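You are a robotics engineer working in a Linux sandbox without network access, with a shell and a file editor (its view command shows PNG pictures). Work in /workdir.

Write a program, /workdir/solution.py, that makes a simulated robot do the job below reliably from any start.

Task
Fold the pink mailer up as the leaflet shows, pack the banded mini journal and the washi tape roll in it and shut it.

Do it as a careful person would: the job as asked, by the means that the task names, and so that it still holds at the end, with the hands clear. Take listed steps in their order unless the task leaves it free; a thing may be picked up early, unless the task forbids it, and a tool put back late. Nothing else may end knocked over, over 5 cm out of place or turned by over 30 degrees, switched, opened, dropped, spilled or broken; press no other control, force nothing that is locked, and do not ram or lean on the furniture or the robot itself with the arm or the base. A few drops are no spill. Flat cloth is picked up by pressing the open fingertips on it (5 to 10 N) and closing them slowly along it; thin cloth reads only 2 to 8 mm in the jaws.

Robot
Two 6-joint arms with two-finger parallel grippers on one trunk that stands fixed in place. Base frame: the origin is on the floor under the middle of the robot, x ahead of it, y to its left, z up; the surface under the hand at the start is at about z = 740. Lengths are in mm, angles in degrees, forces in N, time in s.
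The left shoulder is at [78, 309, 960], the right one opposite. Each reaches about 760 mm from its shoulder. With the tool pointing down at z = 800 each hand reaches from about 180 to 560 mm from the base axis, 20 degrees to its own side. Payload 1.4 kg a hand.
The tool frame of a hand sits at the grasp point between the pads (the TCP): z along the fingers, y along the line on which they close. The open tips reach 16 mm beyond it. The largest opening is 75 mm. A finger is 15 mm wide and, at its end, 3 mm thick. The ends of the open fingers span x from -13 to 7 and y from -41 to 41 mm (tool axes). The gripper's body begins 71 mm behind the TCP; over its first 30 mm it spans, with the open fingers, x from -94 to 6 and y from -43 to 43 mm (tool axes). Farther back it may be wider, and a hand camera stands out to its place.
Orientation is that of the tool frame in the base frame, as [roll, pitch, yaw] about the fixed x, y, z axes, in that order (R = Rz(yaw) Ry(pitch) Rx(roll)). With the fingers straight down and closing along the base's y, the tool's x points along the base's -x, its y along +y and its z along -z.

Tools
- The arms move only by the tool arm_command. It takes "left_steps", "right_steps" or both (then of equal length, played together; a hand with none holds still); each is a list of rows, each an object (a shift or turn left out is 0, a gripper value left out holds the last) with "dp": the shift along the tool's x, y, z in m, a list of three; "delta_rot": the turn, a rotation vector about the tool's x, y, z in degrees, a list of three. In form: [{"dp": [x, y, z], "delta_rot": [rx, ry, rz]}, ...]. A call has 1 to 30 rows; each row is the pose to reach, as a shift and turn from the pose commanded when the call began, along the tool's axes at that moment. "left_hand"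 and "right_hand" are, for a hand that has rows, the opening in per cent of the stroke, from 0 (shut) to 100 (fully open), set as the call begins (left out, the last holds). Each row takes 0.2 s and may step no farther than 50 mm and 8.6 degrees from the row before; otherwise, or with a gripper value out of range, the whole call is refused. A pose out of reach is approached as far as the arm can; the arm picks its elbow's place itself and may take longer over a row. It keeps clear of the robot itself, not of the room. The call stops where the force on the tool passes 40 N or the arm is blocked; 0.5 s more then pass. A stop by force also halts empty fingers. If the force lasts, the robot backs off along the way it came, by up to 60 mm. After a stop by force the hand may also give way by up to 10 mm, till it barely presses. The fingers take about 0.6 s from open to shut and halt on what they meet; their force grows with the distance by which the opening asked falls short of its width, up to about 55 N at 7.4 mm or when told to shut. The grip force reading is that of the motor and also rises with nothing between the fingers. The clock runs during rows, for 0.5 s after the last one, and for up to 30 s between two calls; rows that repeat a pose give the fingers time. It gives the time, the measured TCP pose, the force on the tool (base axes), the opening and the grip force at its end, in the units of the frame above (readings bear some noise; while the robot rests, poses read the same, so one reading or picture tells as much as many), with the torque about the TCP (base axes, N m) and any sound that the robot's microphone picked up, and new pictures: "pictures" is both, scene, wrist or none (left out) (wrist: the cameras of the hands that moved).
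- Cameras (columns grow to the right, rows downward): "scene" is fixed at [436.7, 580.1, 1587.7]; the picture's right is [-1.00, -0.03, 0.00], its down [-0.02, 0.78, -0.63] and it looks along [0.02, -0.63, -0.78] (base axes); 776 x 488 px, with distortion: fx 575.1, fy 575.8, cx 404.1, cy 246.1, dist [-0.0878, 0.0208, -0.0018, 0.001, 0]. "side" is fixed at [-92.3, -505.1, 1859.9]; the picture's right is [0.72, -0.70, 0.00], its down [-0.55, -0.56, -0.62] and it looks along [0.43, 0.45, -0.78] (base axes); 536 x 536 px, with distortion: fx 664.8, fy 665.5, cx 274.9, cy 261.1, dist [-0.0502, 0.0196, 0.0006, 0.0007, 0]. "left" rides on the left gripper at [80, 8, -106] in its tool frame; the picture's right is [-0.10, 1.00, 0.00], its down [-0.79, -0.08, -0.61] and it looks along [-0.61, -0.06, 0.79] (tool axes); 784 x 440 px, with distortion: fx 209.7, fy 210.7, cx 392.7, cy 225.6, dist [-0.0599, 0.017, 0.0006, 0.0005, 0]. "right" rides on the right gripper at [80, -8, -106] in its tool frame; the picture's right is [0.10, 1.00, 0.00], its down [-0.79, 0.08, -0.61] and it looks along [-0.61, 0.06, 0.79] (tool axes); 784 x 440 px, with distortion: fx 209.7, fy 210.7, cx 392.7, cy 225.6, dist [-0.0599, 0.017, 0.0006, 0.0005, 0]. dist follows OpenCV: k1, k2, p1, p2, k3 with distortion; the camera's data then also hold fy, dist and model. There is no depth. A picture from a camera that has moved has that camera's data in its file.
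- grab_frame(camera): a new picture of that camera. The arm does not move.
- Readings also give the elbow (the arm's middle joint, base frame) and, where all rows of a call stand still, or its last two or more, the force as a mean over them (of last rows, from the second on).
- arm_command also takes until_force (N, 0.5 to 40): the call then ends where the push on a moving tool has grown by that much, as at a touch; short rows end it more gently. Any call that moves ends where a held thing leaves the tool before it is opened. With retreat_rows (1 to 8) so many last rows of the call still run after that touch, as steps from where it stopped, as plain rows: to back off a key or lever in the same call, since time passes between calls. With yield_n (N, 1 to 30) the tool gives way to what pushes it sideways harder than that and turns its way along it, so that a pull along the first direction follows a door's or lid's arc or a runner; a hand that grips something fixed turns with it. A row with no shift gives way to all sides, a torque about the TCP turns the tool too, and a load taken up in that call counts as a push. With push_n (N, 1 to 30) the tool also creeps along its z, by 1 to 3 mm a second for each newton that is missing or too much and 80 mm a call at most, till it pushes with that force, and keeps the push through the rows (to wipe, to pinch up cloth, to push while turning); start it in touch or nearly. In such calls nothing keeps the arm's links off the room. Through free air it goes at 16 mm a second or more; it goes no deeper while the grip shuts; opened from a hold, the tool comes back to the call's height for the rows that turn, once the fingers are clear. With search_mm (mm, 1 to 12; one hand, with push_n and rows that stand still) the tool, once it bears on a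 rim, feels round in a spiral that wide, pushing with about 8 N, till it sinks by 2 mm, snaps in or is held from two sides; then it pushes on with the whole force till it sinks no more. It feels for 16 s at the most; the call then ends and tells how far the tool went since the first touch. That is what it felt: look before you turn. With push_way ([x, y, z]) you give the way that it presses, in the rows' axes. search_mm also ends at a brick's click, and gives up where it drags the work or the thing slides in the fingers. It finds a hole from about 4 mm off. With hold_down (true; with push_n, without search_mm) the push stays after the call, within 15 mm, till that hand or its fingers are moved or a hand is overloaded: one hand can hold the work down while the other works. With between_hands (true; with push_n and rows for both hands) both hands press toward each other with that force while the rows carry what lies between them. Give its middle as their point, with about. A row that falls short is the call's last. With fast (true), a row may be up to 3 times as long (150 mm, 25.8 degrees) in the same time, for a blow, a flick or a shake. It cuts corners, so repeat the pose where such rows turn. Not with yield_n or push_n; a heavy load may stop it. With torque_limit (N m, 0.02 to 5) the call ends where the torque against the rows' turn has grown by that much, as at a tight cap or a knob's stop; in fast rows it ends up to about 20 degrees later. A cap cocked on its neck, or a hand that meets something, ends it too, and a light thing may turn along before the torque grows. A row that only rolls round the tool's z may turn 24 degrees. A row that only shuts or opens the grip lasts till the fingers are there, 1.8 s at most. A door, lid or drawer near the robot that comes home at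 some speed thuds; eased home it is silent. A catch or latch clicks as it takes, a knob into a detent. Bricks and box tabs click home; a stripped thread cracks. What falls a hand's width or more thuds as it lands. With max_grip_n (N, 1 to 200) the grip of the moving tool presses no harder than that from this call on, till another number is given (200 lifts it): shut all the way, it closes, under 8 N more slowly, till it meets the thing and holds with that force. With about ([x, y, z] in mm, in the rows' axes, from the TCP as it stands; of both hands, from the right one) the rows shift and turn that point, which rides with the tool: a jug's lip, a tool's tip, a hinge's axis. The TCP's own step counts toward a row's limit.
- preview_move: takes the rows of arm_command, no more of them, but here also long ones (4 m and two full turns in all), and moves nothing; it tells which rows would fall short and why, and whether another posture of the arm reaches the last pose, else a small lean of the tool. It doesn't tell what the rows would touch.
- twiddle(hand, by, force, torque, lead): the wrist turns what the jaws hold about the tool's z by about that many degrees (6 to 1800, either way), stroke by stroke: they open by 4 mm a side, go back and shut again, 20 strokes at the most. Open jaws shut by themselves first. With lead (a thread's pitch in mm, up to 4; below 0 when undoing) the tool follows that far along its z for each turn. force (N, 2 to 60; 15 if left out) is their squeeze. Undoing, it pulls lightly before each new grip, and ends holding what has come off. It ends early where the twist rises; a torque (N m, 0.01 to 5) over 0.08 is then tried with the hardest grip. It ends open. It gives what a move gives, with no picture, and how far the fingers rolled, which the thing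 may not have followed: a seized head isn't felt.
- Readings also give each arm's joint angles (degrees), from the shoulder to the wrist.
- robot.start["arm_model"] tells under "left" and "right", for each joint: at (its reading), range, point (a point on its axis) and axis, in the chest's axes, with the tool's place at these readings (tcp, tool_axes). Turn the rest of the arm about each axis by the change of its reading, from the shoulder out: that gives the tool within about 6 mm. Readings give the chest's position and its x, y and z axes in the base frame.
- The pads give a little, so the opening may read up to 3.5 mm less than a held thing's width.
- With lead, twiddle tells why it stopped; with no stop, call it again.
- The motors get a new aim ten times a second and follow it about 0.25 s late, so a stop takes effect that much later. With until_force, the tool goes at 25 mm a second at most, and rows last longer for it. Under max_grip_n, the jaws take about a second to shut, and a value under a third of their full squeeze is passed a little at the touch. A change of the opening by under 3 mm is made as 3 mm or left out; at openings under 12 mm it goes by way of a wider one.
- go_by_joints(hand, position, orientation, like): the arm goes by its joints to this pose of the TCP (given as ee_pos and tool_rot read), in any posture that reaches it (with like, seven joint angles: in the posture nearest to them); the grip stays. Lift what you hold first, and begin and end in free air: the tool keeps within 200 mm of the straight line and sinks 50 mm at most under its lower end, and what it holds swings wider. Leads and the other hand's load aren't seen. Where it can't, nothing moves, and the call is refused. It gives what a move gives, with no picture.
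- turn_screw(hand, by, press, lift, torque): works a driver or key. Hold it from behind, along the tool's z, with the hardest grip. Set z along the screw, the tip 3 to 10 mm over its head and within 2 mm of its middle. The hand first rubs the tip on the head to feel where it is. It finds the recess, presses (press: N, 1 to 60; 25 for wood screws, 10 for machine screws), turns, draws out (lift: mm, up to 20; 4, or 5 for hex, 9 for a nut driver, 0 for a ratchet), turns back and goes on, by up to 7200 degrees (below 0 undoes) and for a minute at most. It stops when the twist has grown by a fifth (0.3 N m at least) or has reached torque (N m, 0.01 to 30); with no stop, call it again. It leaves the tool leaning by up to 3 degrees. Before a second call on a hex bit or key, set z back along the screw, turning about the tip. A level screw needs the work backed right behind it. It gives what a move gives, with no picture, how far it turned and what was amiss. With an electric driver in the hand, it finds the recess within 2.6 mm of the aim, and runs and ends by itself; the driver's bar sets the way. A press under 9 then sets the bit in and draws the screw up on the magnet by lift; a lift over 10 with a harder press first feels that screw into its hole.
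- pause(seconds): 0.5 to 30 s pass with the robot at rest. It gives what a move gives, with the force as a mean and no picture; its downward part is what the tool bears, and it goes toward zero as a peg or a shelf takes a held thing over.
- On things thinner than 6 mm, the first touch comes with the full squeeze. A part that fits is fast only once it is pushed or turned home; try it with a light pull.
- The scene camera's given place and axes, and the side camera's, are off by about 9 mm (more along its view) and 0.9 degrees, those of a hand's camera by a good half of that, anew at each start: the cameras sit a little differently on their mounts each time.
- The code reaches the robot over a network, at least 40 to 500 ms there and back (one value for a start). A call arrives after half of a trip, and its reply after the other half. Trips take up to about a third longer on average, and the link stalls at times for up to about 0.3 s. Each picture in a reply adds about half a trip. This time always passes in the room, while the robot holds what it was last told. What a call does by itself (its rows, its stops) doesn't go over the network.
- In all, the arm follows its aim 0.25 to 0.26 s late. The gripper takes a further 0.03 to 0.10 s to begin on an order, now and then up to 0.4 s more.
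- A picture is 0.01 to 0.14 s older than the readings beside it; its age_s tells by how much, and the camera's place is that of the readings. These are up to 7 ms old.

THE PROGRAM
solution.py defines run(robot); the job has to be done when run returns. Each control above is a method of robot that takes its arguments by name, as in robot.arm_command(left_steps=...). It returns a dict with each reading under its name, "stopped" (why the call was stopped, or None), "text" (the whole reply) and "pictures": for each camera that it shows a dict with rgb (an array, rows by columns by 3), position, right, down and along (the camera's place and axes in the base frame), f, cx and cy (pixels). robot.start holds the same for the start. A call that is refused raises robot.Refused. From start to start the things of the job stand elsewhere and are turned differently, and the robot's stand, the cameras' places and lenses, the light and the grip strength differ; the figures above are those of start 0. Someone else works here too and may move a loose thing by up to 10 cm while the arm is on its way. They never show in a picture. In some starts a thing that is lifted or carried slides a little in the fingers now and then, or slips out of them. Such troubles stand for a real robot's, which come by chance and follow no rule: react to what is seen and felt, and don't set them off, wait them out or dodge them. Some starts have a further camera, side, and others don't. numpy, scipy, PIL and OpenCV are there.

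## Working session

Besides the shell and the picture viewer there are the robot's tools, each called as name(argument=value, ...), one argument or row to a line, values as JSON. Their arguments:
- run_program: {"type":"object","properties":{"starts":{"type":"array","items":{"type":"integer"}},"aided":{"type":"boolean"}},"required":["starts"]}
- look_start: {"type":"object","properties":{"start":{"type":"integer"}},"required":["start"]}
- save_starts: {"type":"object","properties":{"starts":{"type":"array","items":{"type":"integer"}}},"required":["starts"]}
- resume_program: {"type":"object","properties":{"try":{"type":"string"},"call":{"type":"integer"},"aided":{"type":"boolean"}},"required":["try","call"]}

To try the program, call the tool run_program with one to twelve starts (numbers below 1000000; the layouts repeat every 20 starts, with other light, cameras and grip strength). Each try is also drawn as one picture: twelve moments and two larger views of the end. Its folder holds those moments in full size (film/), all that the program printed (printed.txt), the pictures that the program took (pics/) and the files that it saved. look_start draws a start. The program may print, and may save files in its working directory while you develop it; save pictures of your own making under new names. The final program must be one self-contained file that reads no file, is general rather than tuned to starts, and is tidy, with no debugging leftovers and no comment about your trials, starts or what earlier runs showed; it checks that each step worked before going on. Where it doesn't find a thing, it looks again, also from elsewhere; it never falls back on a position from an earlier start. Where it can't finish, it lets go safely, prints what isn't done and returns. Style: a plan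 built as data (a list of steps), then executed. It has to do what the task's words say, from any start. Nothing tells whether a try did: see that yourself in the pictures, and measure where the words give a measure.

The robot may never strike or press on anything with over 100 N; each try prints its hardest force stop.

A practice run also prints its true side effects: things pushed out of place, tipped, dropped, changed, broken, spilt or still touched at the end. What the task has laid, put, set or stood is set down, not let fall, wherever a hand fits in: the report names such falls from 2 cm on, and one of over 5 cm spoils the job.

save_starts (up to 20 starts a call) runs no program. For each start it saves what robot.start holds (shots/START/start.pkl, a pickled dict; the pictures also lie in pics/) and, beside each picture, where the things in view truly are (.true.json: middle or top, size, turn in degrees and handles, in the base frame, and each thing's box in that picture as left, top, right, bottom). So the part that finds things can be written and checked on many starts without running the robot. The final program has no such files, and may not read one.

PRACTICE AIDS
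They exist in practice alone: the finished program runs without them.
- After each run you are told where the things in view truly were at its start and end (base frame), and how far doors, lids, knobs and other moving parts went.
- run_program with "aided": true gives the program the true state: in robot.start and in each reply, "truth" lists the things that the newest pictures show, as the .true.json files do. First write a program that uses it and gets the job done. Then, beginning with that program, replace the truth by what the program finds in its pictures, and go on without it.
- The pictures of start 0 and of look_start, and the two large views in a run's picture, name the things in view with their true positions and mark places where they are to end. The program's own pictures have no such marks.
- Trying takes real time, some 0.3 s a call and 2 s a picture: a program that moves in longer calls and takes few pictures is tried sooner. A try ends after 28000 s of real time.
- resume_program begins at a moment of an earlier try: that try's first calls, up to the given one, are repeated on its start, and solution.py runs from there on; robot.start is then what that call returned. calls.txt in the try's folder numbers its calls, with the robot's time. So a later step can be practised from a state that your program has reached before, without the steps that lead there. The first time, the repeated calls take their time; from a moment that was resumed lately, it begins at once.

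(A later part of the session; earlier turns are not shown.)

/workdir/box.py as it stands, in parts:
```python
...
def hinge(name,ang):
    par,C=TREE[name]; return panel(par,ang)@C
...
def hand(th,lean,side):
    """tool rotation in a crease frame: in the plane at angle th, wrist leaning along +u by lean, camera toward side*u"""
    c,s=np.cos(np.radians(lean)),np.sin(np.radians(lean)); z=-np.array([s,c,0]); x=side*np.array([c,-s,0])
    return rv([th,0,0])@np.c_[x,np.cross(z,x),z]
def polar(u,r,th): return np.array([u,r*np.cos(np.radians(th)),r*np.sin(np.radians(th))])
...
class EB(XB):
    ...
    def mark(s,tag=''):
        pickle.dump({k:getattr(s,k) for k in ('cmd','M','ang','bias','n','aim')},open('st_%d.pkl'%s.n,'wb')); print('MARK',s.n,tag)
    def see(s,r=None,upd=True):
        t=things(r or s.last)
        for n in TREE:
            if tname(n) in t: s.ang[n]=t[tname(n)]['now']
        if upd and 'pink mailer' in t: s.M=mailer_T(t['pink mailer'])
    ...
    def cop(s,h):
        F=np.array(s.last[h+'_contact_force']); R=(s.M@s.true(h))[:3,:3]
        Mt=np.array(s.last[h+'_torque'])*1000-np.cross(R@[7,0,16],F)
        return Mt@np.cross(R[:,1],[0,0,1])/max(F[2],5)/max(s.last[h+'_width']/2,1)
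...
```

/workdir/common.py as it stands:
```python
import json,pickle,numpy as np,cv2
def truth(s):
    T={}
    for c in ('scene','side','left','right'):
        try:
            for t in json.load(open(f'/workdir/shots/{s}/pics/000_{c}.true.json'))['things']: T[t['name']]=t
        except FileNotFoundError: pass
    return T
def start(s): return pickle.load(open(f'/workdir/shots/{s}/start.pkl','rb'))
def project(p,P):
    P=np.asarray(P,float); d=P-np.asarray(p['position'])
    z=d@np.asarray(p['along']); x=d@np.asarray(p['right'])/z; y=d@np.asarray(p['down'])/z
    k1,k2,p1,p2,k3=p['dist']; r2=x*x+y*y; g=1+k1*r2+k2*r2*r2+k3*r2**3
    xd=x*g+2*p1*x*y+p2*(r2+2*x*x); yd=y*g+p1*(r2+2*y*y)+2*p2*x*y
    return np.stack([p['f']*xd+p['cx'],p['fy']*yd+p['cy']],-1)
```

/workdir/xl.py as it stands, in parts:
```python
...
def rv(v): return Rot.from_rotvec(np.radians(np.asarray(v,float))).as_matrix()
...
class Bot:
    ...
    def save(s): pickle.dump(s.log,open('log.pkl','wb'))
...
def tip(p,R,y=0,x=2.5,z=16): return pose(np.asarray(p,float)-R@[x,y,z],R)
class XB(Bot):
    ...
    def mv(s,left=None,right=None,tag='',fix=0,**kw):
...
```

```bash
cd /workdir; cat xl.py; cat box.py
```

```text
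import numpy as np, cv2, pickle, json
from scipy.spatial.transform import Rotation as Rot
np.set_printoptions(precision=1, suppress=True, linewidth=200)
def rv(v): return Rot.from_rotvec(np.radians(np.asarray(v,float))).as_matrix()
def logr(R): return np.degrees(Rot.from_matrix(R).as_rotvec())
def pose(p,R):
    T=np.eye(4); T[:3,:3]=R; T[:3,3]=p; return T
DOWN=np.diag([-1.,1,-1])
Q0=np.array([0,0,90,90,90,0.]); QLO=np.array([-148,-88,2,-88,2,-118.]); QHI=np.array([173,118,175,88,178,118.])
def chain(h):
    s=1 if h=='left' else -1
    P=np.array([[60,0,-40.9],[80,0,0],[80,0,264],[325,0,324],[364.5,0,250],[325,0,214.7],[281,0,83.7]])+[0,300*s,960]
    A=np.array([[0,0,-s],[0,1,0],[0,1,0],[0,1,0],[s,0,0],[0,0,s]],float)
    return P,A
def fk(h,q,full=False):
    P,A=chain(h); R=np.eye(3); t=np.zeros(3); ps=[];ax=[]
    for i in range(6):
        ps.append(R@P[i]+t); ax.append(R@A[i])
        a=np.radians(q[i]-Q0[i]); K=np.array([[0,-A[i,2],A[i,1]],[A[i,2],0,-A[i,0]],[-A[i,1],A[i,0],0]])
        Ri=np.eye(3)+np.sin(a)*K+(1-np.cos(a))*K@K
        t=t+R@(P[i]-Ri@P[i]); R=R@Ri
    T=pose(R@P[6]+t,R@DOWN)
    if not full: return T
    ps=np.array(ps);ax=np.array(ax)
    J=np.vstack([np.cross(ax,T[:3,3]-ps).T*np.pi/180,ax.T])
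    return T,J,ps
def ik(h,T,q=None,n=40):
    q=np.array([0,30,80,70,90,0.]) if q is None else np.array(q,float)
    for _ in range(n):
        C,J,_p=fk(h,q,True); e=np.r_[T[:3,3]-C[:3,3],logr(T[:3,:3]@C[:3,:3].T)]
        if np.abs(e).max()<1e-2: break
        W=np.r_[1,1,1,3,3,3][:,None]
        d=np.linalg.solve((W*J).T@(W*J)+0.05*np.eye(6),(W*J).T@(W[:,0]*e)); q=q+d*min(1,25/np.abs(d).max())
        q=np.clip(q,QLO,QHI)
    return q,np.linalg.norm(e[:3]),np.linalg.norm(e[3:])
def project(cam,P):
    d=(np.asarray(P,float)-cam['T'][:3,3])@cam['T'][:3,:3]
    z=np.maximum(d[...,2],1e-3); x=d[...,0]/z; y=d[...,1]/z
    k1,k2,p1,p2,k3=cam['dist']; r2=np.minimum(x*x+y*y,6.0); g=1+k1*r2+k2*r2*r2+k3*r2**3
    return np.stack([cam['f']*(x*g+2*p1*x*y+p2*(r2+2*x*x))+cam['cx'],cam['fy']*(y*g+p1*(r2+2*y*y)+2*p2*x*y)+cam['cy']],-1)
def camera(p):
    c=dict(p); R=np.array([p['right'],p['down'],p['along']],float).T; U,_,V=np.linalg.svd(R); c['T']=pose(p['position'],U@V); return c
def rays(cam,uv):
    uv=np.asarray(uv,float); K=np.array([[cam['f'],0,cam['cx']],[0,cam['fy'],cam['cy']],[0,0,1]])
    n=cv2.undistortPointsIter(uv.reshape(-1,1,2),K,np.asarray(cam['dist'],float),None,None,(3,30,1e-7)).reshape(-1,2)
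    return np.c_[n,np.ones(len(n))]@cam['T'][:3,:3].T
def pinkness(rgb):
    f=np.log(rgb.astype(np.float32)+8); return f[...,0]*0.6+f[...,2]*0.4-f[...,1]
HALF=[(0,-99),(7,-102),(10,-109),(85,-109),(85,-107.5),(107,-106),(133,-91),(133,-58),(130,-55),(130,-53),(146,-53),(148,-49),(153,-49),(210,-45.5),(210,-8.5),(210,8.5),(210,45.5),(153,49),(148,49),(146,53),(130,53),(130,55),(133,58),(133,91),(107,106),(85,107.5),(85,109.5),(77,109.5),(77,113),(90,116),(105,126),(118,142),(126.5,155),(126.5,185),(77,202),(77,209.5),(73,209.5),(73,241),(70.3,251),(63,258.3),(53,261),(0,261)]
def outline(step=4):
    H=np.array(HALF,float); O=np.vstack([H,(H*[-1,1])[-2:0:-1]]); P=[];N=[];I=[]
    for i in range(len(O)):
        a,b=O[i],O[(i+1)%len(O)]; L=np.linalg.norm(b-a)
        if L<9 or (abs(a[0])==210 and abs(a[1])<9 and abs(b[1])<9): continue
        n=max(1,int((L-5)/step)); t=(b-a)/L
        for k in range(n): P.append(a+t*(2.5+(L-5)*(k+.5)/n)); N.append([t[1],-t[0]]); I.append(i)
    return np.array(P),np.array(N),np.array(I)
def fit_flat(cam,M,radii=(30,16,8,4,3,3),th=1.0):
    """returns camera pose in the mailer frame"""
    pk=cv2.GaussianBlur(pinkness(cam['rgb']),(0,0),0.8); lum=cam['rgb'].astype(np.float32).mean(2); H,W=pk.shape
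    P2,N2,I=outline(); c=dict(cam); c['T']=np.linalg.inv(M)@cam['T']; T0=c['T'].copy()
    P=np.c_[P2,np.full(len(P2),th)]; Tn=np.c_[-N2[:,1],N2[:,0],N2[:,0]*0]
    for r in radii:
        uv=project(c,P); t=project(c,P+Tn*.5)-uv; t/=np.linalg.norm(t,axis=1)[:,None]+1e-9; n=np.c_[t[:,1],-t[:,0]]
        n*=np.sign(np.sum(n*(project(c,P+np.c_[N2,N2[:,0]*0])-uv),1))[:,None]
        s=np.arange(-r-3,r+3.1,0.5); G=(uv[:,None]+s[None,:,None]*n[:,None]).astype(np.float32)
        pr=cv2.remap(pk,G[...,0],G[...,1],cv2.INTER_LINEAR); lu=cv2.remap(lum,G[...,0],G[...,1],cv2.INTER_LINEAR)
        g=pr[:,4:-8]-pr[:,8:-4]; g*=(lu[:,:-12]>0.45*np.median(lu))&(lu[:,12:]>0.45*np.median(lu)); ss=s[6:-6]
        k=np.argmax(g*(1-0.3*(ss/r)**2),1); i=np.arange(len(k)); k=np.clip(k,2,len(ss)-3)
        a,b,d=g[i,k-2],g[i,k],g[i,k+2]; off=ss[k]+np.clip(0.5*(a-d)/np.minimum(a-2*b+d,-1e-6),-1,1)
        ok=(b>0.06)&(uv[:,0]>4)&(uv[:,0]<W-4)&(uv[:,1]>4)&(uv[:,1]<H-4)&(((P-c['T'][:3,3])@c['T'][:3,2])>20)
        tgt=uv+off[:,None]*n
        for it in range(4):
            u=project(c,P); e=np.sum((tgt-u)*n,1); J=[]
            for j in range(6):
                d=np.zeros(6); d[j]=0.01; c2=dict(c); c2['T']=pose(c['T'][:3,3]+d[:3],rv(d[3:])@c['T'][:3,:3]); J.append(np.sum((project(c2,P)-u)*n,1)/0.01)
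            J=np.array(J).T; w=ok/(1+(e/max(0.6,r/6))**2)
            pri=np.diag([1/15.]*3+[1/3.]*3)**2*max(1,r/3)**2; x=np.r_[c['T'][:3,3]-T0[:3,3],logr(c['T'][:3,:3]@T0[:3,:3].T)]
            A=J.T@(w[:,None]*J)+pri; d=np.linalg.solve(A,J.T@(w*e)-pri@x); c['T']=pose(c['T'][:3,3]+d[:3],rv(d[3:])@c['T'][:3,:3])
    return c['T'],dict(n=int((ok&(abs(e)<1)).sum()),rms=np.median(abs(e[ok])),uv=u,tgt=tgt,ok=ok,e=e,I=I,P=P,cov=np.linalg.inv(A),nn=n,N2=N2)
def mailer_T(t): return pose([t['centre'][0],t['centre'][1],740],rv([0,0,t['yaw']]))
class Bot:
    def __init__(s,robot,cmd=None):
        s.r=robot; s.last=robot.start; s.log=[]; s.n=0
        s.cmd={h:s.meas(h) for h in ('left','right')}
        if cmd=='down':
            for h in s.cmd: s.cmd[h][:3,:3]=DOWN
        elif cmd: s.cmd=cmd
    def meas(s,h,r=None):
        r=r or s.last
        return pose(r[h+'_ee_pos'],Rot.from_euler('xyz',r[h+'_tool_rot'],degrees=True).as_matrix())
    def q(s,h): return np.delete(np.array(s.last[h+'_joint angles']),2)
    def path(s,h,Ts,step,astep):
        out=[];C=s.cmd[h]
        for T in Ts:
            w=logr(C[:3,:3].T@T[:3,:3]); d=T[:3,3]-C[:3,3]
            n=max(1,int(np.ceil(max(np.linalg.norm(d)/step,np.linalg.norm(w)/astep))))
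            out+=[pose(C[:3,3]+d*k/n,C[:3,:3]@rv(w*k/n)) for k in range(1,n+1)]; C=T
        return out
    def go(s,left=None,right=None,step=30,astep=7,hold=0,tag='',quiet=False,**kw):
        P={}
        for h,T in (('left',left),('right',right)):
            if T is not None: P[h]=s.path(h,T if isinstance(T,list) else [T],step,astep)
        n=max(len(p) for p in P.values())+hold
        for h in P: P[h]+=[P[h][-1]]*(n-len(P[h]))
        pics=kw.pop('pictures',None)
        for i in range(0,n,30):
            a=dict(kw)
            for h in P:
                Ci=np.linalg.inv(s.cmd[h]); rows=[]
                for T in P[h][i:i+30]:
                    D=Ci@T; rows.append({'dp':(D[:3,3]/1000).tolist(),'delta_rot':logr(D[:3,:3]).tolist()})
                a[h+'_steps']=rows
            if pics and i+30>=n: a['pictures']=pics
            s.last=s.r.arm_command(**a); s.n+=1
            for h in P: s.cmd[h]=P[h][i:i+30][-1].copy()
            s.log.append((tag,{h:s.cmd[h].copy() for h in s.cmd},s.last))
            for l in s.last['text'].split('\n'):
                if 'reach' in l or 'sound' in l or 'heard' in l: print('  !!',tag,l)
            if s.last['stopped']:
                for h in P: s.cmd[h]=s.meas(h)
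                break
        if not quiet:
            for h in P:
                M=s.meas(h); C=s.cmd[h]
                print(s.n,tag,h,'cmd',C[:3,3],'err',M[:3,3]-C[:3,3],logr(M[:3,:3]@C[:3,:3].T),'F',np.array(s.last[h+'_contact_force']),'w',s.last[h+'_width'],s.last['stopped'] or '')
        return s.last
    def grab(s,c,tag=''):
        r=s.r.grab_frame(camera=c); s.n+=1; s.log.append((tag,{h:s.cmd[h].copy() for h in s.cmd},r)); return r
    def save(s): pickle.dump(s.log,open('log.pkl','wb'))
def things(r):
    t=r.get('truth'); 
    if isinstance(t,dict): t=t.get('things',t)
    return {x['name']:x for x in t}
OFF0={'left':np.array([-1.11,1.81,-2.35,3.59,-.2,-.48]),'right':np.array([-.45,.94,-.58,1.54,.99,-.12])}
SAG0={'left':np.array([0,2.,-6]),'right':np.array([0,1.,0])}
def ori(yaw=0,lean=(0,0)):
    """tool rotation in the mailer frame. yaw 0: camera toward -Y. lean: (degrees, azimuth toward which the wrist leans)"""
    a=np.radians(lean[1]); return rv(lean[0]*np.array([-np.sin(a),np.cos(a),0]))@rv([0,0,yaw+90])@DOWN
def tip(p,R,y=0,x=2.5,z=16): return pose(np.asarray(p,float)-R@[x,y,z],R)
class XB(Bot):
    def __init__(s,robot,M=None,cmd='down'):
        Bot.__init__(s,robot,cmd); s.M=M if M is not None else mailer_T(things(robot.start)['pink mailer']); s.bias={h:-SAG0[h] for h in SAG0}; s.aim={}; s.ty={}
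    def to_cmd(s,h,T):
        F=None
        if isinstance(T,tuple): T,F=T[:2]; at=(T@[2.5,s.ty.get(h,0),16,1])[:3]
        q,e,a=ik(h,s.M@T,s.q(h)); 
        if e>1 or a>1: print('UNREACH',h,T[:3,3],q,e,a)
        if F is not None:
            _T,J,_p=fk(h,q,True); Fb=s.M[:3,:3]@F; r=(s.M@np.r_[at,1])[:3]-_T[:3,3]
            q=q+np.degrees((J[:3].T@Fb*180/np.pi+J[3:].T@np.cross(r,Fb))/1000/np.array([80,80,80,10,10,10]))
        C=fk(h,q-OFF0[h]); C[:3,3]+=s.bias[h]; return C
    def true(s,h): return np.linalg.inv(s.M)@fk(h,s.q(h)+OFF0[h])
    def mv(s,left=None,right=None,tag='',fix=0,**kw):
        A={h:(T if isinstance(T,list) else [T]) for h,T in (('left',left),('right',right)) if T is not None}
        pics=kw.pop('pictures',None); quiet=kw.pop('quiet',False)
        for k in range(fix+1):
            s.go(**{h:[s.to_cmd(h,T) for T in (A[h] if k==0 else A[h][-1:])] for h in A},quiet=True,tag=tag,pictures=pics if k==fix else None,**kw)
            if k<fix:
                for h in A: s.bias[h]=s.bias[h]+s.M[:3,:3]@(A[h][-1]-s.true(h))[:3,3]*0.8
        for h in A:
            s.aim[h]=A[h][-1][0] if isinstance(A[h][-1],tuple) else A[h][-1]; E=s.true(h)-s.aim[h]
            if not quiet: print(s.n,tag,h[0],'err',(E@[2.5,s.ty.get(h,0),16,1])[:3],'F',s.M[:3,:3].T@s.last[h+'_contact_force'],'w',s.last[h+'_width'],s.last['stopped'] or '',s.last.get('sound',''))
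        if pics: s.show(s.last)
        return s.last
    def show(s,r):
        t=things(r); o=[]
        for n,x in sorted(t.items()):
            if 'now' in x and abs(x['now'])>=1: o.append(''.join(w[0] for w in n.split()[2:])+('g' if 'wing' in n else '')+'=%d'%x['now'])
        if 'pink mailer' in t:
            m=t['pink mailer']; D=np.linalg.inv(s.M)@mailer_T(m); o.append('box %s yaw %.0f z %.0f tilt %s'%(D[:2,3],logr(D[:3,:3])[2],m['centre'][2],m['tilt']))
        print('     ',' '.join(o))
def crease(x,y,az):
    """frame of a crease in its parent panel: u along it, v outward at azimuth az, n the inner face's normal"""
    return pose([x,y,0],rv([0,0,az-90]))
def turn(a): return pose([0,0,0],rv([a,0,0]))
TREE={'front':('base',crease(0,-51.5,-90)),'back':('base',crease(0,51.5,90)),'lid':('back',crease(0,58,90)),'flap':('lid',crease(0,100,90))}
for sd,g in (('left',-1),('right',1)):
    az=90-90*g
    TREE.update({sd+' front ear':('front',crease(-85*g,0,180-az)),sd+' back ear':('back',crease(85*g,0,az)),sd+' wing':('lid',crease(77*g,0,az)),
      sd+' outer':('base',crease(88.3*g,0,az)),sd+' top':(sd+' outer',crease(0,57.9,90)),sd+' inner':(sd+' top',crease(0,6.9,90))})
def hinge(name,ang):
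    par,C=TREE[name]; return panel(par,ang)@C
def panel(name,ang):
    return pose([0,0,1.05],np.eye(3)) if name=='base' else hinge(name,ang)@turn(ang.get(name,0))
def hand(th,lean,side):
    """tool rotation in a crease frame: in the plane at angle th, wrist leaning along +u by lean, camera toward side*u"""
    c,s=np.cos(np.radians(lean)),np.sin(np.radians(lean)); z=-np.array([s,c,0]); x=side*np.array([c,-s,0])
    return rv([th,0,0])@np.c_[x,np.cross(z,x),z]
def polar(u,r,th): return np.array([u,r*np.cos(np.radians(th)),r*np.sin(np.radians(th))])
def tname(n):
    w=n.split()
    return 'pink mailer '+{'front':'front wall','back':'back wall','lid':'lid','flap':'tuck flap'}.get(n,n.replace('wing','lid wing').replace('outer','outer wall').replace('inner','inner wall').replace('top','wall top'))
class EB(XB):
    def __init__(s,robot,state=None):
        if state is None: XB.__init__(s,robot); s.ang={}
        else:
            XB.__init__(s,robot,M=np.eye(4),cmd=None); d=pickle.load(open('/workdir/runs/%s/st_%d.pkl'%state,'rb')); s.__dict__.update(d)
    def mark(s,tag=''):
        pickle.dump({k:getattr(s,k) for k in ('cmd','M','ang','bias','n','aim')},open('st_%d.pkl'%s.n,'wb')); print('MARK',s.n,tag)
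    def see(s,r=None,upd=True):
        t=things(r or s.last)
        for n in TREE:
            if tname(n) in t: s.ang[n]=t[tname(n)]['now']
        if upd and 'pink mailer' in t: s.M=mailer_T(t['pink mailer'])
    def look(s,c='scene'):
        r=s.grab(c); s.show(r); s.see(r)
    def wait(s,t): s.last=s.r.pause(seconds=t); s.n+=1
    def cop(s,h):
        F=np.array(s.last[h+'_contact_force']); R=(s.M@s.true(h))[:3,:3]
        Mt=np.array(s.last[h+'_torque'])*1000-np.cross(R@[7,0,16],F)
        return Mt@np.cross(R[:,1],[0,0,1])/max(F[2],5)/max(s.last[h+'_width']/2,1)
    def ratchet(s,h,name,u,width,side,lean=20,N=24,grip=10,roll=33,wait=0,push=0):
        C=hinge(name,s.ang); th=s.ang.get(name,0); H=h+'_hand'
        edge=width*np.cos(np.radians(th)); w0=min(74,edge+18); d=w0-edge-4.5
        def t(a,w,dz=0): return C@tip([u,-d+push*max(0,a-20)/30,1+dz],hand(90+a,lean*side,side),side*w/2,x=7)
        def F(a): return [0,0,-np.clip(N+2-0.45*a,8,N)]
        s.ty[h]=side*w0/2; a=-2
        s.mv(**{h:t(a,w0,70),H:w0/.75},quiet=True)
        s.mv(**{h:t(a,w0,10+width*np.sin(np.radians(th)))},fix=1,quiet=True)
        s.mv(**{h:[t(a,w0,-2),(t(a,w0),F(0))]},step=3,quiet=True)
        for k in range(6):
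            c=side*s.cop(h); print('  a %.1f cop %.2f'%(a,c),end='')
            if -0.1<c<(0.6 if th<5 else 2): break
            a+=np.clip(0.25-c,-1,1)*0.8; s.mv(**{h:(t(a,w0),F(0))},quiet=True)
        s.mv(**{h:(t(a,w0-5),F(0)),H:0},max_grip_n=grip,hold=6,quiet=True); print('  w',s.last[h+'_width'],'cop %.2f'%s.cop(h))
        for A in np.linspace(0,roll,2+int(roll>35)+1)[1:]:
            if s.last[h+'_width']<25: break
            w=s.last[h+'_width']
            s.mv(**{h:[(t(x,w),F(x)) for x in np.linspace(a,A,4)[1:]]},tag=name+' a%d'%A,pictures='wrist',step=6,astep=3); a=A
        if wait: s.wait(wait)
        s.mv(**{h:[t(a,w,0),t(a*.7,74,6),t(a*.5,74,50)],H:100},step=10,astep=4,pictures='wrist',quiet=True); s.see(); s.ty[h]=0
```

View /workdir/start0/pics/000_scene.png

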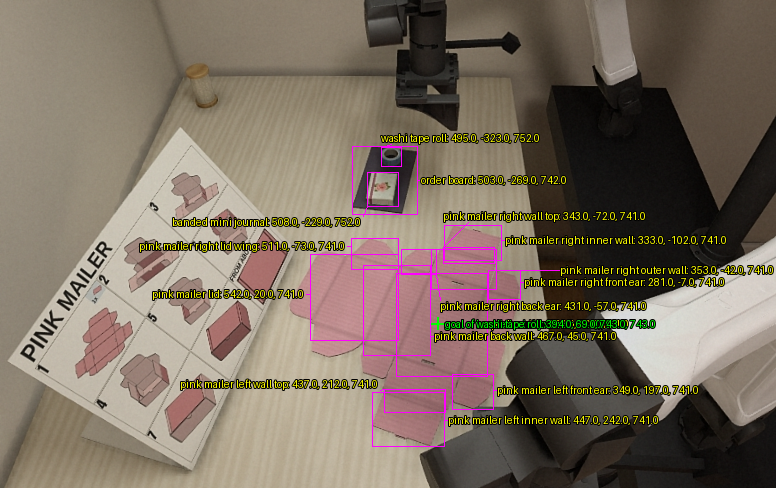

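```bash
cd /workdir; cat feas.py; cat e7.py; cat lay.py; cat a2b.py; python3 lay.py; ls v | head -50
```

```text
from xl import *
def hand_pts(w=0):
    P=[]
    prof=[(7,16,3),(-2,16,3),(7,0,5),(-20,0,5),(7,-22,12),(-50,-22,12),(-100,-33,15),(7,-45,20),(-100,-50,15),(-11,8,4),(-35,-11,8),(-75,-27,13),(7,-11,8),(7,8,4),(7,-33,15)]
    for s in (-1,1):
        for x,z,t in prof: P+=[(x,s*w/2,z,0),(x,s*(w/2+t),z,0)]
    for x in (-94,-44,6):
        for y in (-43,0,43): P+=[(x,y,-71,0),(x,y,-101,0)]
    P+=[(85,0,-118,18),(55,0,-120,7),(30,0,-120,7),(-44,0,-125,33),(-44,0,-160,35)]
    return np.array(P,float)
def arm_spheres(h,q,w=0):
    T,J,ps=fk(h,q,True); H=hand_pts(w); S=[np.c_[H[:,:3]@T[:3,:3].T+T[:3,3],H[:,3]]]
    a5=J[3:,4]; c5=T[:3,3]+T[:3,:3]@[-44,0,-166.3]
    S.append([np.r_[c5+a5*k,36] for k in (0,40,70)]); S.append([np.r_[ps[3],42]])
    S.append([np.r_[ps[2]+(ps[3]-ps[2])*k,35] for k in (0,.25,.5,.75)])
    return np.vstack(S)
def guard(h,q,w=0):
    S=arm_spheres(h,q,w); lo=np.array([-100,-400,805]); hi=np.array([160,400,890])
    d=np.linalg.norm(np.maximum(0,np.maximum(lo-S[:,:3],S[:,:3]-hi)),axis=1)-S[:,3]
    return d.min()
def margin(h,Ts,M,w=40):
    """worst joint-limit margin (deg) / guard margin (mm/3) along a path"""
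    q=None; m=99; why=''
    for T in Ts:
        Tb=M@T
        if q is None:
            s=1 if h=='left' else -1; j1=-s*np.degrees(np.arctan2(Tb[1,3]-300*s,Tb[0,3]-60))
            best=None
            for j6 in (0,-90,90):
                r=ik(h,Tb,[j1,40,100,40,90,j6],40)
                if best is None or r[1]+r[2]<best[1]+best[2]: best=r
                if r[1]+r[2]<0.1: break
            q,e,a=best
        else: q,e,a=ik(h,Tb,q,30)
        mm=np.minimum(q-QLO,QHI-q); k=mm.argmin(); v=mm[k]-e/3-a; g=guard(h,q,w)/3
        if v<m: m=v; why='J%d'%(k+1)
        if g<m: m=g; why='G '
    return m,why
def Mat(x,y,yaw): return mailer_T({'centre':[x,y],'yaw':yaw})
def scan(name,h,Ts,xs,ys=(100,230),yaws=(-110,-90,-70,-50),w=40):
    print(name)
    for y in ys:
        for yaw in yaws: print('  y',y,'yaw',yaw,' '.join('%d:%3d%s'%((x,)+margin(h,Ts,Mat(x,y,yaw),w)) for x in xs))
def run(robot):
    b=XB(robot,M=mailer_T({'centre':[389,71],'yaw':-109}),cmd=None)
    log=pickle.load(open('/workdir/runs/013_start0/log.pkl','rb')); b.cmd=log[-1][1]
    Rl=ori(-90,(25,180))
    b.mv(left=[tip([-50,-77,100],Rl),tip([-200,-20,150],Rl)],quiet=True)
    R90=ori(90,(32,0))
    def wp(th,r=35,x=30,tool=None):
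        R=rv([-((tool or th)-90),0,0])@R90
        return tip([x,-51.5-r*np.cos(np.radians(th)),1.5+r*np.sin(np.radians(th))],R,x=6)
    def ang():
        return things(b.last).get('pink mailer front wall',{}).get('now',40)
    cur=30
    b.mv(right=wp(60,130),right_hand=60,quiet=True)
    for A,wait in ((110,0),(110,1),(110,1),(110,2),(110,4),(110,8)):
        t0=max(cur,45)
        b.mv(right=wp(cur+3,75,tool=t0),fix=1,quiet=True,right_hand=50)
        b.mv(right=wp(cur+3,37,tool=t0),step=10,quiet=True)
        b.mv(right=wp(t0,35),right_hand=0,max_grip_n=200,hold=5,step=3,quiet=True)
        path=[(wp(a),[0,0,-5]) for a in np.linspace(t0,A,8)]
        b.mv(right=path,pictures='wrist',tag='A%d'%A,astep=4)
        for k in range(wait): robot.pause(seconds=30)
        back=min(A-10,cur+25)
        b.mv(right=[(wp(a),[0,0,-3]) for a in np.linspace(A,back,5)],quiet=True,astep=5)
        b.mv(right=[wp(back,37)]*3+[wp(back,80)],right_hand=70,pictures='wrist',quiet=True,step=10)
        cur=ang(); b.M=mailer_T(things(b.last)['pink mailer'])
    b.save()
from common import *
exec(open('lib0.py').read())
S=0.36; xs=np.arange(800,0,-1/S); ys=np.arange(600,-480,-1/S); Y,X=np.meshgrid(ys,xs); out=[]
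for s in range(20):
    T=truth(s); d=start(s); p=d['pictures']['side' if s not in (10,13) else 'scene']
    uv=project(p,np.stack([X,Y,X*0+741],-1)).astype(np.float32); im=cv2.remap(p['rgb'],uv[...,0],uv[...,1],cv2.INTER_LINEAR)[...,::-1].copy()
    px=lambda x,y:(int((600-y)*S),int((800-x)*S))
    for y in (300,-300): cv2.circle(im,px(60,y),4,(0,0,255),-1); cv2.circle(im,px(60,y),int(534*S),(0,0,255),1)
    cv2.putText(im,str(s),(5,20),0,0.6,(255,0,0),2); out.append(im)
    m=T['pink mailer']; M=np.linalg.inv(pose(m['centre'],rv([0,0,m['yaw']])))
    j=np.array(T['banded mini journal']['centre']); t=np.array(T['washi tape roll']['centre']); u=(j-t)/np.linalg.norm(j-t); v=np.array([-u[1],u[0],0]); c=j-40*u
    C=np.array([(M@np.r_[c+a*90*u+b*50*v,1])[:2] for a in (-1,1) for b in (-1,1)]); print(s,m['centre'][:2],m['yaw'],'board minX',C[C[:,0].argmin()].round(),'centre',(M@np.r_[c,1])[:2].round())
cv2.imwrite('v/m.png',np.vstack([np.hstack(out[i:i+4]) for i in range(0,20,4)]))
exec(open('lib0.py').read())
from scipy.optimize import least_squares
D=pickle.load(open('D2.pkl','rb'))
def grav(h,q):
    T,J,ps=fk(h,q,True); ax=J[3:].T
    # point masses: upper arm, forearm, wrist, hand
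    ms=[(1.24,(ps[1]+ps[2])/2,1),(0.85,(ps[2]+ps[3])/2,2),(0.46,ps[4],3),(0.35,ps[5],4),(0.6,(T@[-44,0,-90,1])[:3],5)]
    return np.array([sum(np.cross((p-ps[i])/1000,[0,0,-9.81*m])@ax[i] for m,p,l in ms if l>=i) for i in range(6)])
np.set_printoptions(precision=2)
for mode in ('off','off+comp','off+comp+back','off+trk'):
  for h in ('left','right'):
    d=[x for x in D if x[0]==h][:13 if h=='right' else 16]; G=[grav(h,x[1]) for x in d]; X0=np.mean([x[4] for x in d],0)
    dq=[x[1]-ik(h,x[6],x[1])[0] for x in d]
    def res(v,pr=True):
        out=[]; Mx=pose([v[18],v[19],0],np.eye(3))@pose([390,70,740],rv([0,0,v[20]]))@pose([-390,-70,-740],np.eye(3))
        for x,g,e in zip(d,G,dq):
            q=x[1]+v[:6]
            if 'comp' in mode: q=q+v[6:12]*g
            if 'back' in mode: q=q+v[21:27]*np.tanh(g/0.05)
            if 'trk' in mode: q=q+v[21:27]*e+v[6:12]*g
            T=fk(h,q)@np.linalg.inv(fk(h,x[1]))@x[2]; T=T@pose(v[12:15],rv(v[15:18]))
            O=Mx@x[3]@np.linalg.inv(x[4])
            out+=[(O-T)[:3,3],3*logr(O[:3,:3]@T[:3,:3].T)]
        o=np.concatenate(out)
        return np.r_[o,v[:6]/3,v[6:12]/2,v[12:15]/5,v[15:18]/1,v[18:21]/0.3,v[21:]/2] if pr else o.reshape(-1,6)
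    s=least_squares(res,np.zeros(27)); r=res(s.x,False)
    print(mode,h,'rms',r.std(0)/[1,1,1,3,3,3],'\n  off',s.x[:6],'comp',s.x[6:12],'he',s.x[12:18],'M',s.x[18:21],'b',s.x[21:])
print(np.array(G).round(2)[:4]); print(np.array(dq).round(2))
0 [390.0, 70.0] -108.0 board minX [190. 245.] centre [287. 212.]
1 [373.0, 236.0] -127.0 board minX [201. 346.] centre [260. 262.]
2 [291.0, 130.0] -55.0 board minX [ 119. -182.] centre [ 220. -200.]
3 [379.0, -17.0] -102.0 board minX [222. 140.] centre [298.  70.]
4 [291.0, 92.0] -105.0 board minX [213. 170.] centre [314. 152.]
5 [305.0, 217.0] -126.0 board minX [181. 267.] centre [277. 231.]
6 [235.0, 214.0] -99.0 board minX [206. 119.] centre [309. 126.]
7 [325.0, 184.0] -60.0 board minX [278.  -9.] centre [380. -25.]
8 [328.0, 178.0] -75.0 board minX [225. -50.] centre [328. -39.]
9 [312.0, 171.0] -74.0 board minX [218.  59.] centre [310.  12.]
10 [364.0, 108.0] -19.0 board minX [ 153. -176.] centre [ 250. -141.]
11 [382.0, 48.0] -107.0 board minX [173. 121.] centre [263.  70.]
12 [401.0, 212.0] -120.0 board minX [215. 102.] centre [311. 140.]
13 [341.0, 152.0] -84.0 board minX [ 281. -118.] centre [347. -39.]
14 [407.0, 151.0] -72.0 board minX [210. 110.] centre [288.  43.]
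15 [297.0, 228.0] -97.0 board minX [252.  57.] centre [353.  77.]
16 [428.0, 204.0] -94.0 board minX [214. -42.] centre [314. -20.]
17 [381.0, 169.0] -66.0 board minX [ 198. -137.] centre [ 301. -129.]
18 [335.0, 160.0] -117.0 board minX [ 96. 257.] centre [197. 236.]
19 [260.0, 226.0] -88.0 board minX [232. -89.] centre [301. -12.]
all0.png
all1.png
all2.png
all3.png
blank.png
blank_raw.png
leaf.png
m.png
m2.png
```

View /workdir/v/m.png

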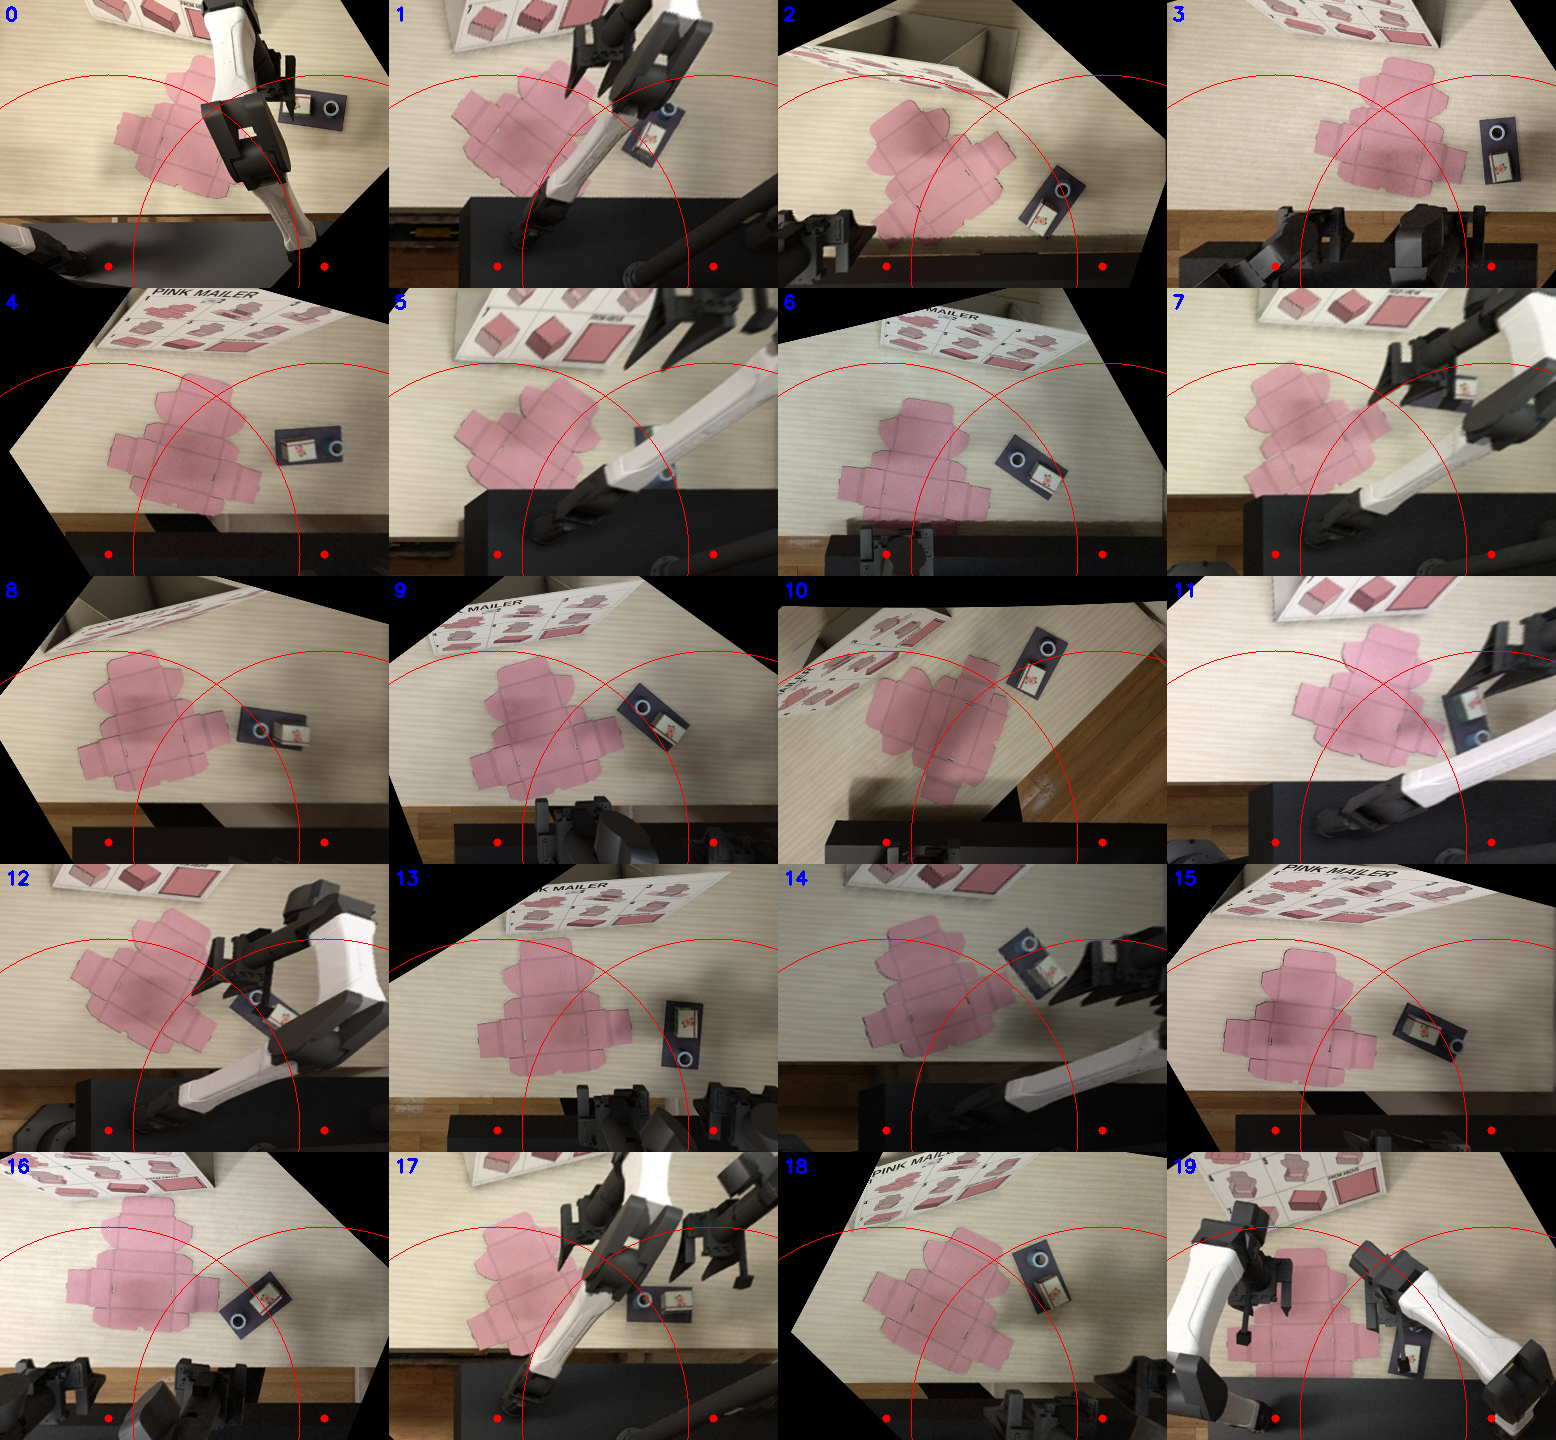

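```bash
cd /workdir; cat e9.py; cat >> box.py <<'EOF'
    def bite(s,h,name,u,r,side,lean,tht,w=30,z0=None):
        """close the jaws on a raised panel; r: radius of the lower tip"""
        C=hinge(name,s.ang); th=s.ang.get(name,0); H=h+'_hand'; R=hand(tht,lean,side)
        n=rv([tht,0,0])[:,2]; p=polar(u,r,th); p=p-rv([th,0,0])[:,2]*3
        return C,R,p
EOF
cat > e10.py <<'EOF'
def ratchet(s,h,name,u,width,side,lean=20,N=28,grip=7.5,roll=33):
    C=hinge(name,s.ang); th=s.ang.get(name,0); H=h+'_hand'
    edge=width*np.cos(np.radians(th)); w0=min(74,edge+18); d=w0-edge-4.5
    def t(a,w,dz=0): return C@tip([u,-d,1+dz],hand(90+a,lean*side,side),side*w/2,x=7)
    def F(a): return [0,0,-np.clip(N-0.35*max(0,a-15),8,N)]
    s.ty[h]=side*w0/2; a=-2
    s.mv(**{h:t(a,w0,70),H:w0/.75},quiet=True)
    s.mv(**{h:t(a,w0,10+width*np.sin(np.radians(th)))},fix=1,quiet=True)
    s.mv(**{h:[t(a,w0,-2),(t(a,w0),F(0))]},step=3,quiet=True)
    for k in range(6):
        c=side*s.cop(h); print('  a %.1f cop %.2f'%(a,c),end='')
        if -0.1<c<(0.6 if th<5 else 2): break
        a+=np.clip(0.25-c,-1,1)*0.8; s.mv(**{h:(t(a,w0),F(0))},quiet=True)
    s.mv(**{h:(t(a,w0-5),F(0)),H:0},max_grip_n=grip,hold=8,quiet=True); print('  w',s.last[h+'_width'],'cop %.2f'%s.cop(h),'gf',s.last[h+'_finger_force'])
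    for A in (10,20,roll):
        if s.last[h+'_width']<25: break
        w=s.last[h+'_width']
        s.mv(**{h:[(t(x,w),F(x)) for x in np.linspace(a,A,4)[1:]]},tag=name+' a%d'%A,pictures='wrist',step=6,astep=3); a=A
    s.mv(**{h:[t(a,w,0),t(a*.7,74,6),t(a*.5,74,50)],H:100},step=10,astep=4,pictures='wrist',quiet=True); s.see(); s.ty[h]=0
def run(robot):
    b=EB(robot,('018_start0',6))
    ratchet(b,'left','back',-98,55,-1)
    b.mark('r1')
    ratchet(b,'left','back',-98,55,-1,roll=36)
    b.mark('r2')
    b.save()
EOF
cat xl.py box.py e10.py > solution.py
```

```text
def run(robot):
    b=EB(robot,('018_start0',6))
    b.ratchet('left','back',-100,55,1,roll=36)
    b.mark('ratchet')
    b.ratchet('left','back',-97,55,1,roll=54,push=30)
    b.mark('ratchet')
    b.save()
```

resume_program(
  try="018_start0",
  call=6,
  aided=true,
)

```text
start 0: the program ran to its end; ended at 82 s after 28 calls; force stops 0; side effects: none; picture: runs/025_start0/film.png
truly, at the start (base frame, mm): pink mailer middle [390.0, 70.0, 741.0], turned -108.0 degrees; banded mini journal middle [508.0, -229.0, 752.0], turned -5.0 degrees; pink mailer inside top [394.0, 69.0, 743.0], turned -108.0 degrees; washi tape roll middle [495.0, -323.0, 752.0], turned 171.0 degrees; order board middle [503.0, -269.0, 742.0], turned -9.0 degrees; pink mailer right inner wall middle [333.0, -102.0, 741.0], turned to -0.0 degrees (shut 90.0, open 0.0); pink mailer right wall top middle [343.0, -72.0, 741.0], turned to -0.0 degrees (shut 90.0, open 0.0); pink mailer right back ear middle [431.0, -57.0, 741.0], turned to 0.0 degrees (shut 90.0, open 0.0); pink mailer right outer wall middle [353.0, -42.0, 741.0], turned to -0.0 degrees (shut 90.0, open 0.0); pink mailer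 right lid wing middle [511.0, -73.0, 741.0], turned to 0.0 degrees (shut 90.0, open 0.0); pink mailer right front ear middle [281.0, -7.0, 741.0], turned to -0.0 degrees (shut 90.0, open 0.0); pink mailer left front ear middle [349.0, 197.0, 741.0], turned to -0.0 degrees (shut 90.0, open 0.0); pink mailer back wall middle [467.0, 45.0, 741.0], turned to -0.0 degrees (shut 90.0, open 0.0); pink mailer left inner wall middle [447.0, 242.0, 741.0], turned to -0.0 degrees (shut 90.0, open 0.0); pink mailer lid middle [542.0, 20.0, 741.0], turned to -0.0 degrees (shut 90.0, open 0.0); pink mailer left wall top middle [437.0, 212.0, 741.0], turned to -0.0 degrees (shut 90.0, open 0.0)
truly, at the end (base frame, mm): pink mailer middle [284.0, 141.0, 742.0], turned -100.0 degrees; banded mini journal middle [508.0, -229.0, 752.0], turned -5.0 degrees; pink mailer inside top [288.0, 141.0, 743.0], turned -100.0 degrees; washi tape roll middle [495.0, -323.0, 752.0], turned 171.0 degrees; pink mailer left back ear middle [381.0, 233.0, 742.0], turned to -0.0 degrees (shut 90.0, open 0.0); pink mailer left lid wing middle [459.0, 209.0, 742.0], turned to 0.5 degrees (shut 90.0, open 0.0); pink mailer left outer wall middle [305.0, 257.0, 742.0], turned to -0.0 degrees (shut 90.0, open 0.0); pink mailer left wall top middle [311.0, 289.0, 742.0], turned to 0.0 degrees (shut 90.0, open 0.0); pink mailer back wall middle [364.0, 127.0, 742.0], turned to -0.1 degrees (shut 90.0, open 0.0); pink mailer left inner wall middle [317.0, 320.0, 742.0], turned to 0.0 degrees (shut 90.0, open 0.0); pink mailer lid middle [441.0, 113.0, 742.0], turned to 0.1 degrees (shut 90.0, open 0.0); pink mailer left front ear middle [226.0, 261.0, 742.0], turned to 0.0 degrees (shut 90.0, open 0.0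); pink mailer tuck flap middle [515.0, 99.0, 742.0], turned to -0.0 degrees (shut 90.0, open 0.0); pink mailer front wall middle [205.0, 156.0, 742.0], turned to 0.1 degrees (shut 90.0, open 0.0); pink mailer right back ear middle [343.0, 21.0, 742.0], turned to 0.1 degrees (shut 90.0, open 0.0); pink mailer right lid wing middle [424.0, 16.0, 742.0], turned to 0.2 degrees (shut 90.0, open 0.0)
truly, parts that move: pink mailer right inner wall turns from 90 (shut) to 0 (open) degrees: -0 at the start, -0 to -0 on the way, -0 at the end; pink mailer right wall top turns from 90 (shut) to 0 (open) degrees: -0 at the start, -0 to -0 on the way, -0 at the end; pink mailer right back ear turns from 90 (shut) to 0 (open) degrees: 0 at the start, 0 to 0.1 on the way, 0.1 at the end; pink mailer right outer wall turns from 90 (shut) to 0 (open) degrees: -0 at the start, -0 to -0 on the way, -0 at the end; pink mailer right lid wing turns from 90 (shut) to 0 (open) degrees: 0 at the start, 0 to 0.3 on the way, 0.2 at the end; pink mailer right front ear turns from 90 (shut) to 0 (open) degrees: -0 at the start, -0 to -0 on the way, 0 at the end; pink mailer left front ear turns from 90 (shut) to 0 (open) degrees: -0 at the start, -0 to -0 on the way, 0 at the end; pink mailer back wall turns from 90 (shut) to 0 (open) degrees: -0 at the start, -0.1 to -0 on the way, -0.1 at the end
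  72.6  29.9] [  0.8  17.  145.5  14.8  68.4 118. ] 105.39476922039252 139.13981271770425
UNREACH left [-96.9  73.3  72.6] [  1.1   8.1 140.3  30.9  69.  118. ] 105.60522116069393 139.39106796680366
      box [ 15.7 -19. ] yaw 2 z 742 tilt 0
MARK 20 r1
UNREACH left [-96.9  75.1  88.2] [  3.5   3.8 137.1  44.6  70.4 118. ] 108.95741796325463 143.91057209589286
UNREACH left [-96.9  75.1  28.2] [  3.2  14.8 143.   27.   69.8 118. ] 108.87887454302117 143.76643493437993
UNREACH left [-96.9  75.1  28.2] [  3.3  14.8 142.9  27.1  70.  118. ] 108.8954239685241 143.80019835819277
UNREACH left [-96.9  75.1  16.2] [  3.3  17.6 143.5  23.8  69.9 118. ] 108.88387129280883 143.79551656035963
UNREACH left [-96.9  75.1  18.2] [  3.3  17.2 143.4  24.3  69.9 118. ] 108.88365330453048 143.79567922306398
  a -2.0 cop 1.12UNREACH left [-96.9  75.3  17.7] [  3.3  17.3 142.8  25.2  70.  118. ] 108.96146756687992 143.88594108959802
  a -2.7 cop 1.13UNREACH left [-96.9  75.5  17.3] [  3.4  17.7 142.   26.4  70.1 118. ] 109.02991914515555 143.96362462070837
  a -3.4 cop 1.03UNREACH left [-96.9  75.6  16.9] [  3.4  18.  141.3  27.4  70.2 118. ] 109.09529905590429 144.0393847524997
  a -4.0 cop 1.05UNREACH left [-96.9  75.8  16.4] [  3.5  18.3 140.6  28.5  70.3 118. ] 109.16057765617795 144.11447069200295
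  a -4.7 cop 1.10UNREACH left [-96.9  76.   16. ] [  3.6  18.6 139.8  29.6  70.4 118. ] 109.21090194501225 144.16982498381543
  a -5.4 cop 1.02UNREACH left [-96.9  76.1  15.6] [  3.6  18.9 139.1  30.6  70.5 118. ] 109.27544749853757 144.24449801610535
UNREACH left [-96.9  73.6  15.8] [  3.6  18.5 139.7  30.4  70.5 118. ] 109.22464406393638 144.19073279805605
  w 29.9 cop -1.46 gf 0.0
UNREACH left [-96.9  53.1  19.3] [  2.3  12.8 150.4  19.8  69.1 118. ] 108.0189586080631 142.82707421294404
UNREACH left [-96.9  51.5  20.6] [  1.6  11.9 156.6   9.   68.  118. ] 107.4657048310915 142.23238514982398
UNREACH left [-96.9  49.7  21.8] [  0.9  12.8 162.3  -3.1  66.9 118. ] 106.91475187256596 141.65054816290052
33 back a10 l err [-30.6  30.6 -10. ] F [-3.8  6.  23.4] w 0.6  
      box [ 23.3 -46.4] yaw 10 z 742 tilt 0
UNREACH left [-96.9  49.7  21.8] [  1.4  13.1 161.5  -1.7  67.8 118. ] 107.24458218146692 141.9906363032298
UNREACH left [-96.9  72.6  29.9] [  2.5  12.9 153.1   9.7  68.6 118. ] 108.2640862104198 143.10765440125607
UNREACH left [-96.9  73.3  72.6] [  2.8   2.4 147.6  27.9  69.1 118. ] 108.45178166477287 143.32092492810335
      box [ 14.5 -11.5] yaw 1 z 742 tilt 0
MARK 34 r2
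```

```bash
cd /workdir; sed -i "s/if e>1 or a>1: print('UNREACH',h,T\[:3,3\],q,e,a)/if e>1 or a>1: print('UNREACH',h,T[:3,3],q,e,a)\n        if e>15 or a>10: raise SystemExit/" xl.py; sed -i 's/55,-1/55,1/' e10.py; cat xl.py box.py e10.py > solution.py
```

```text
(no output)
```

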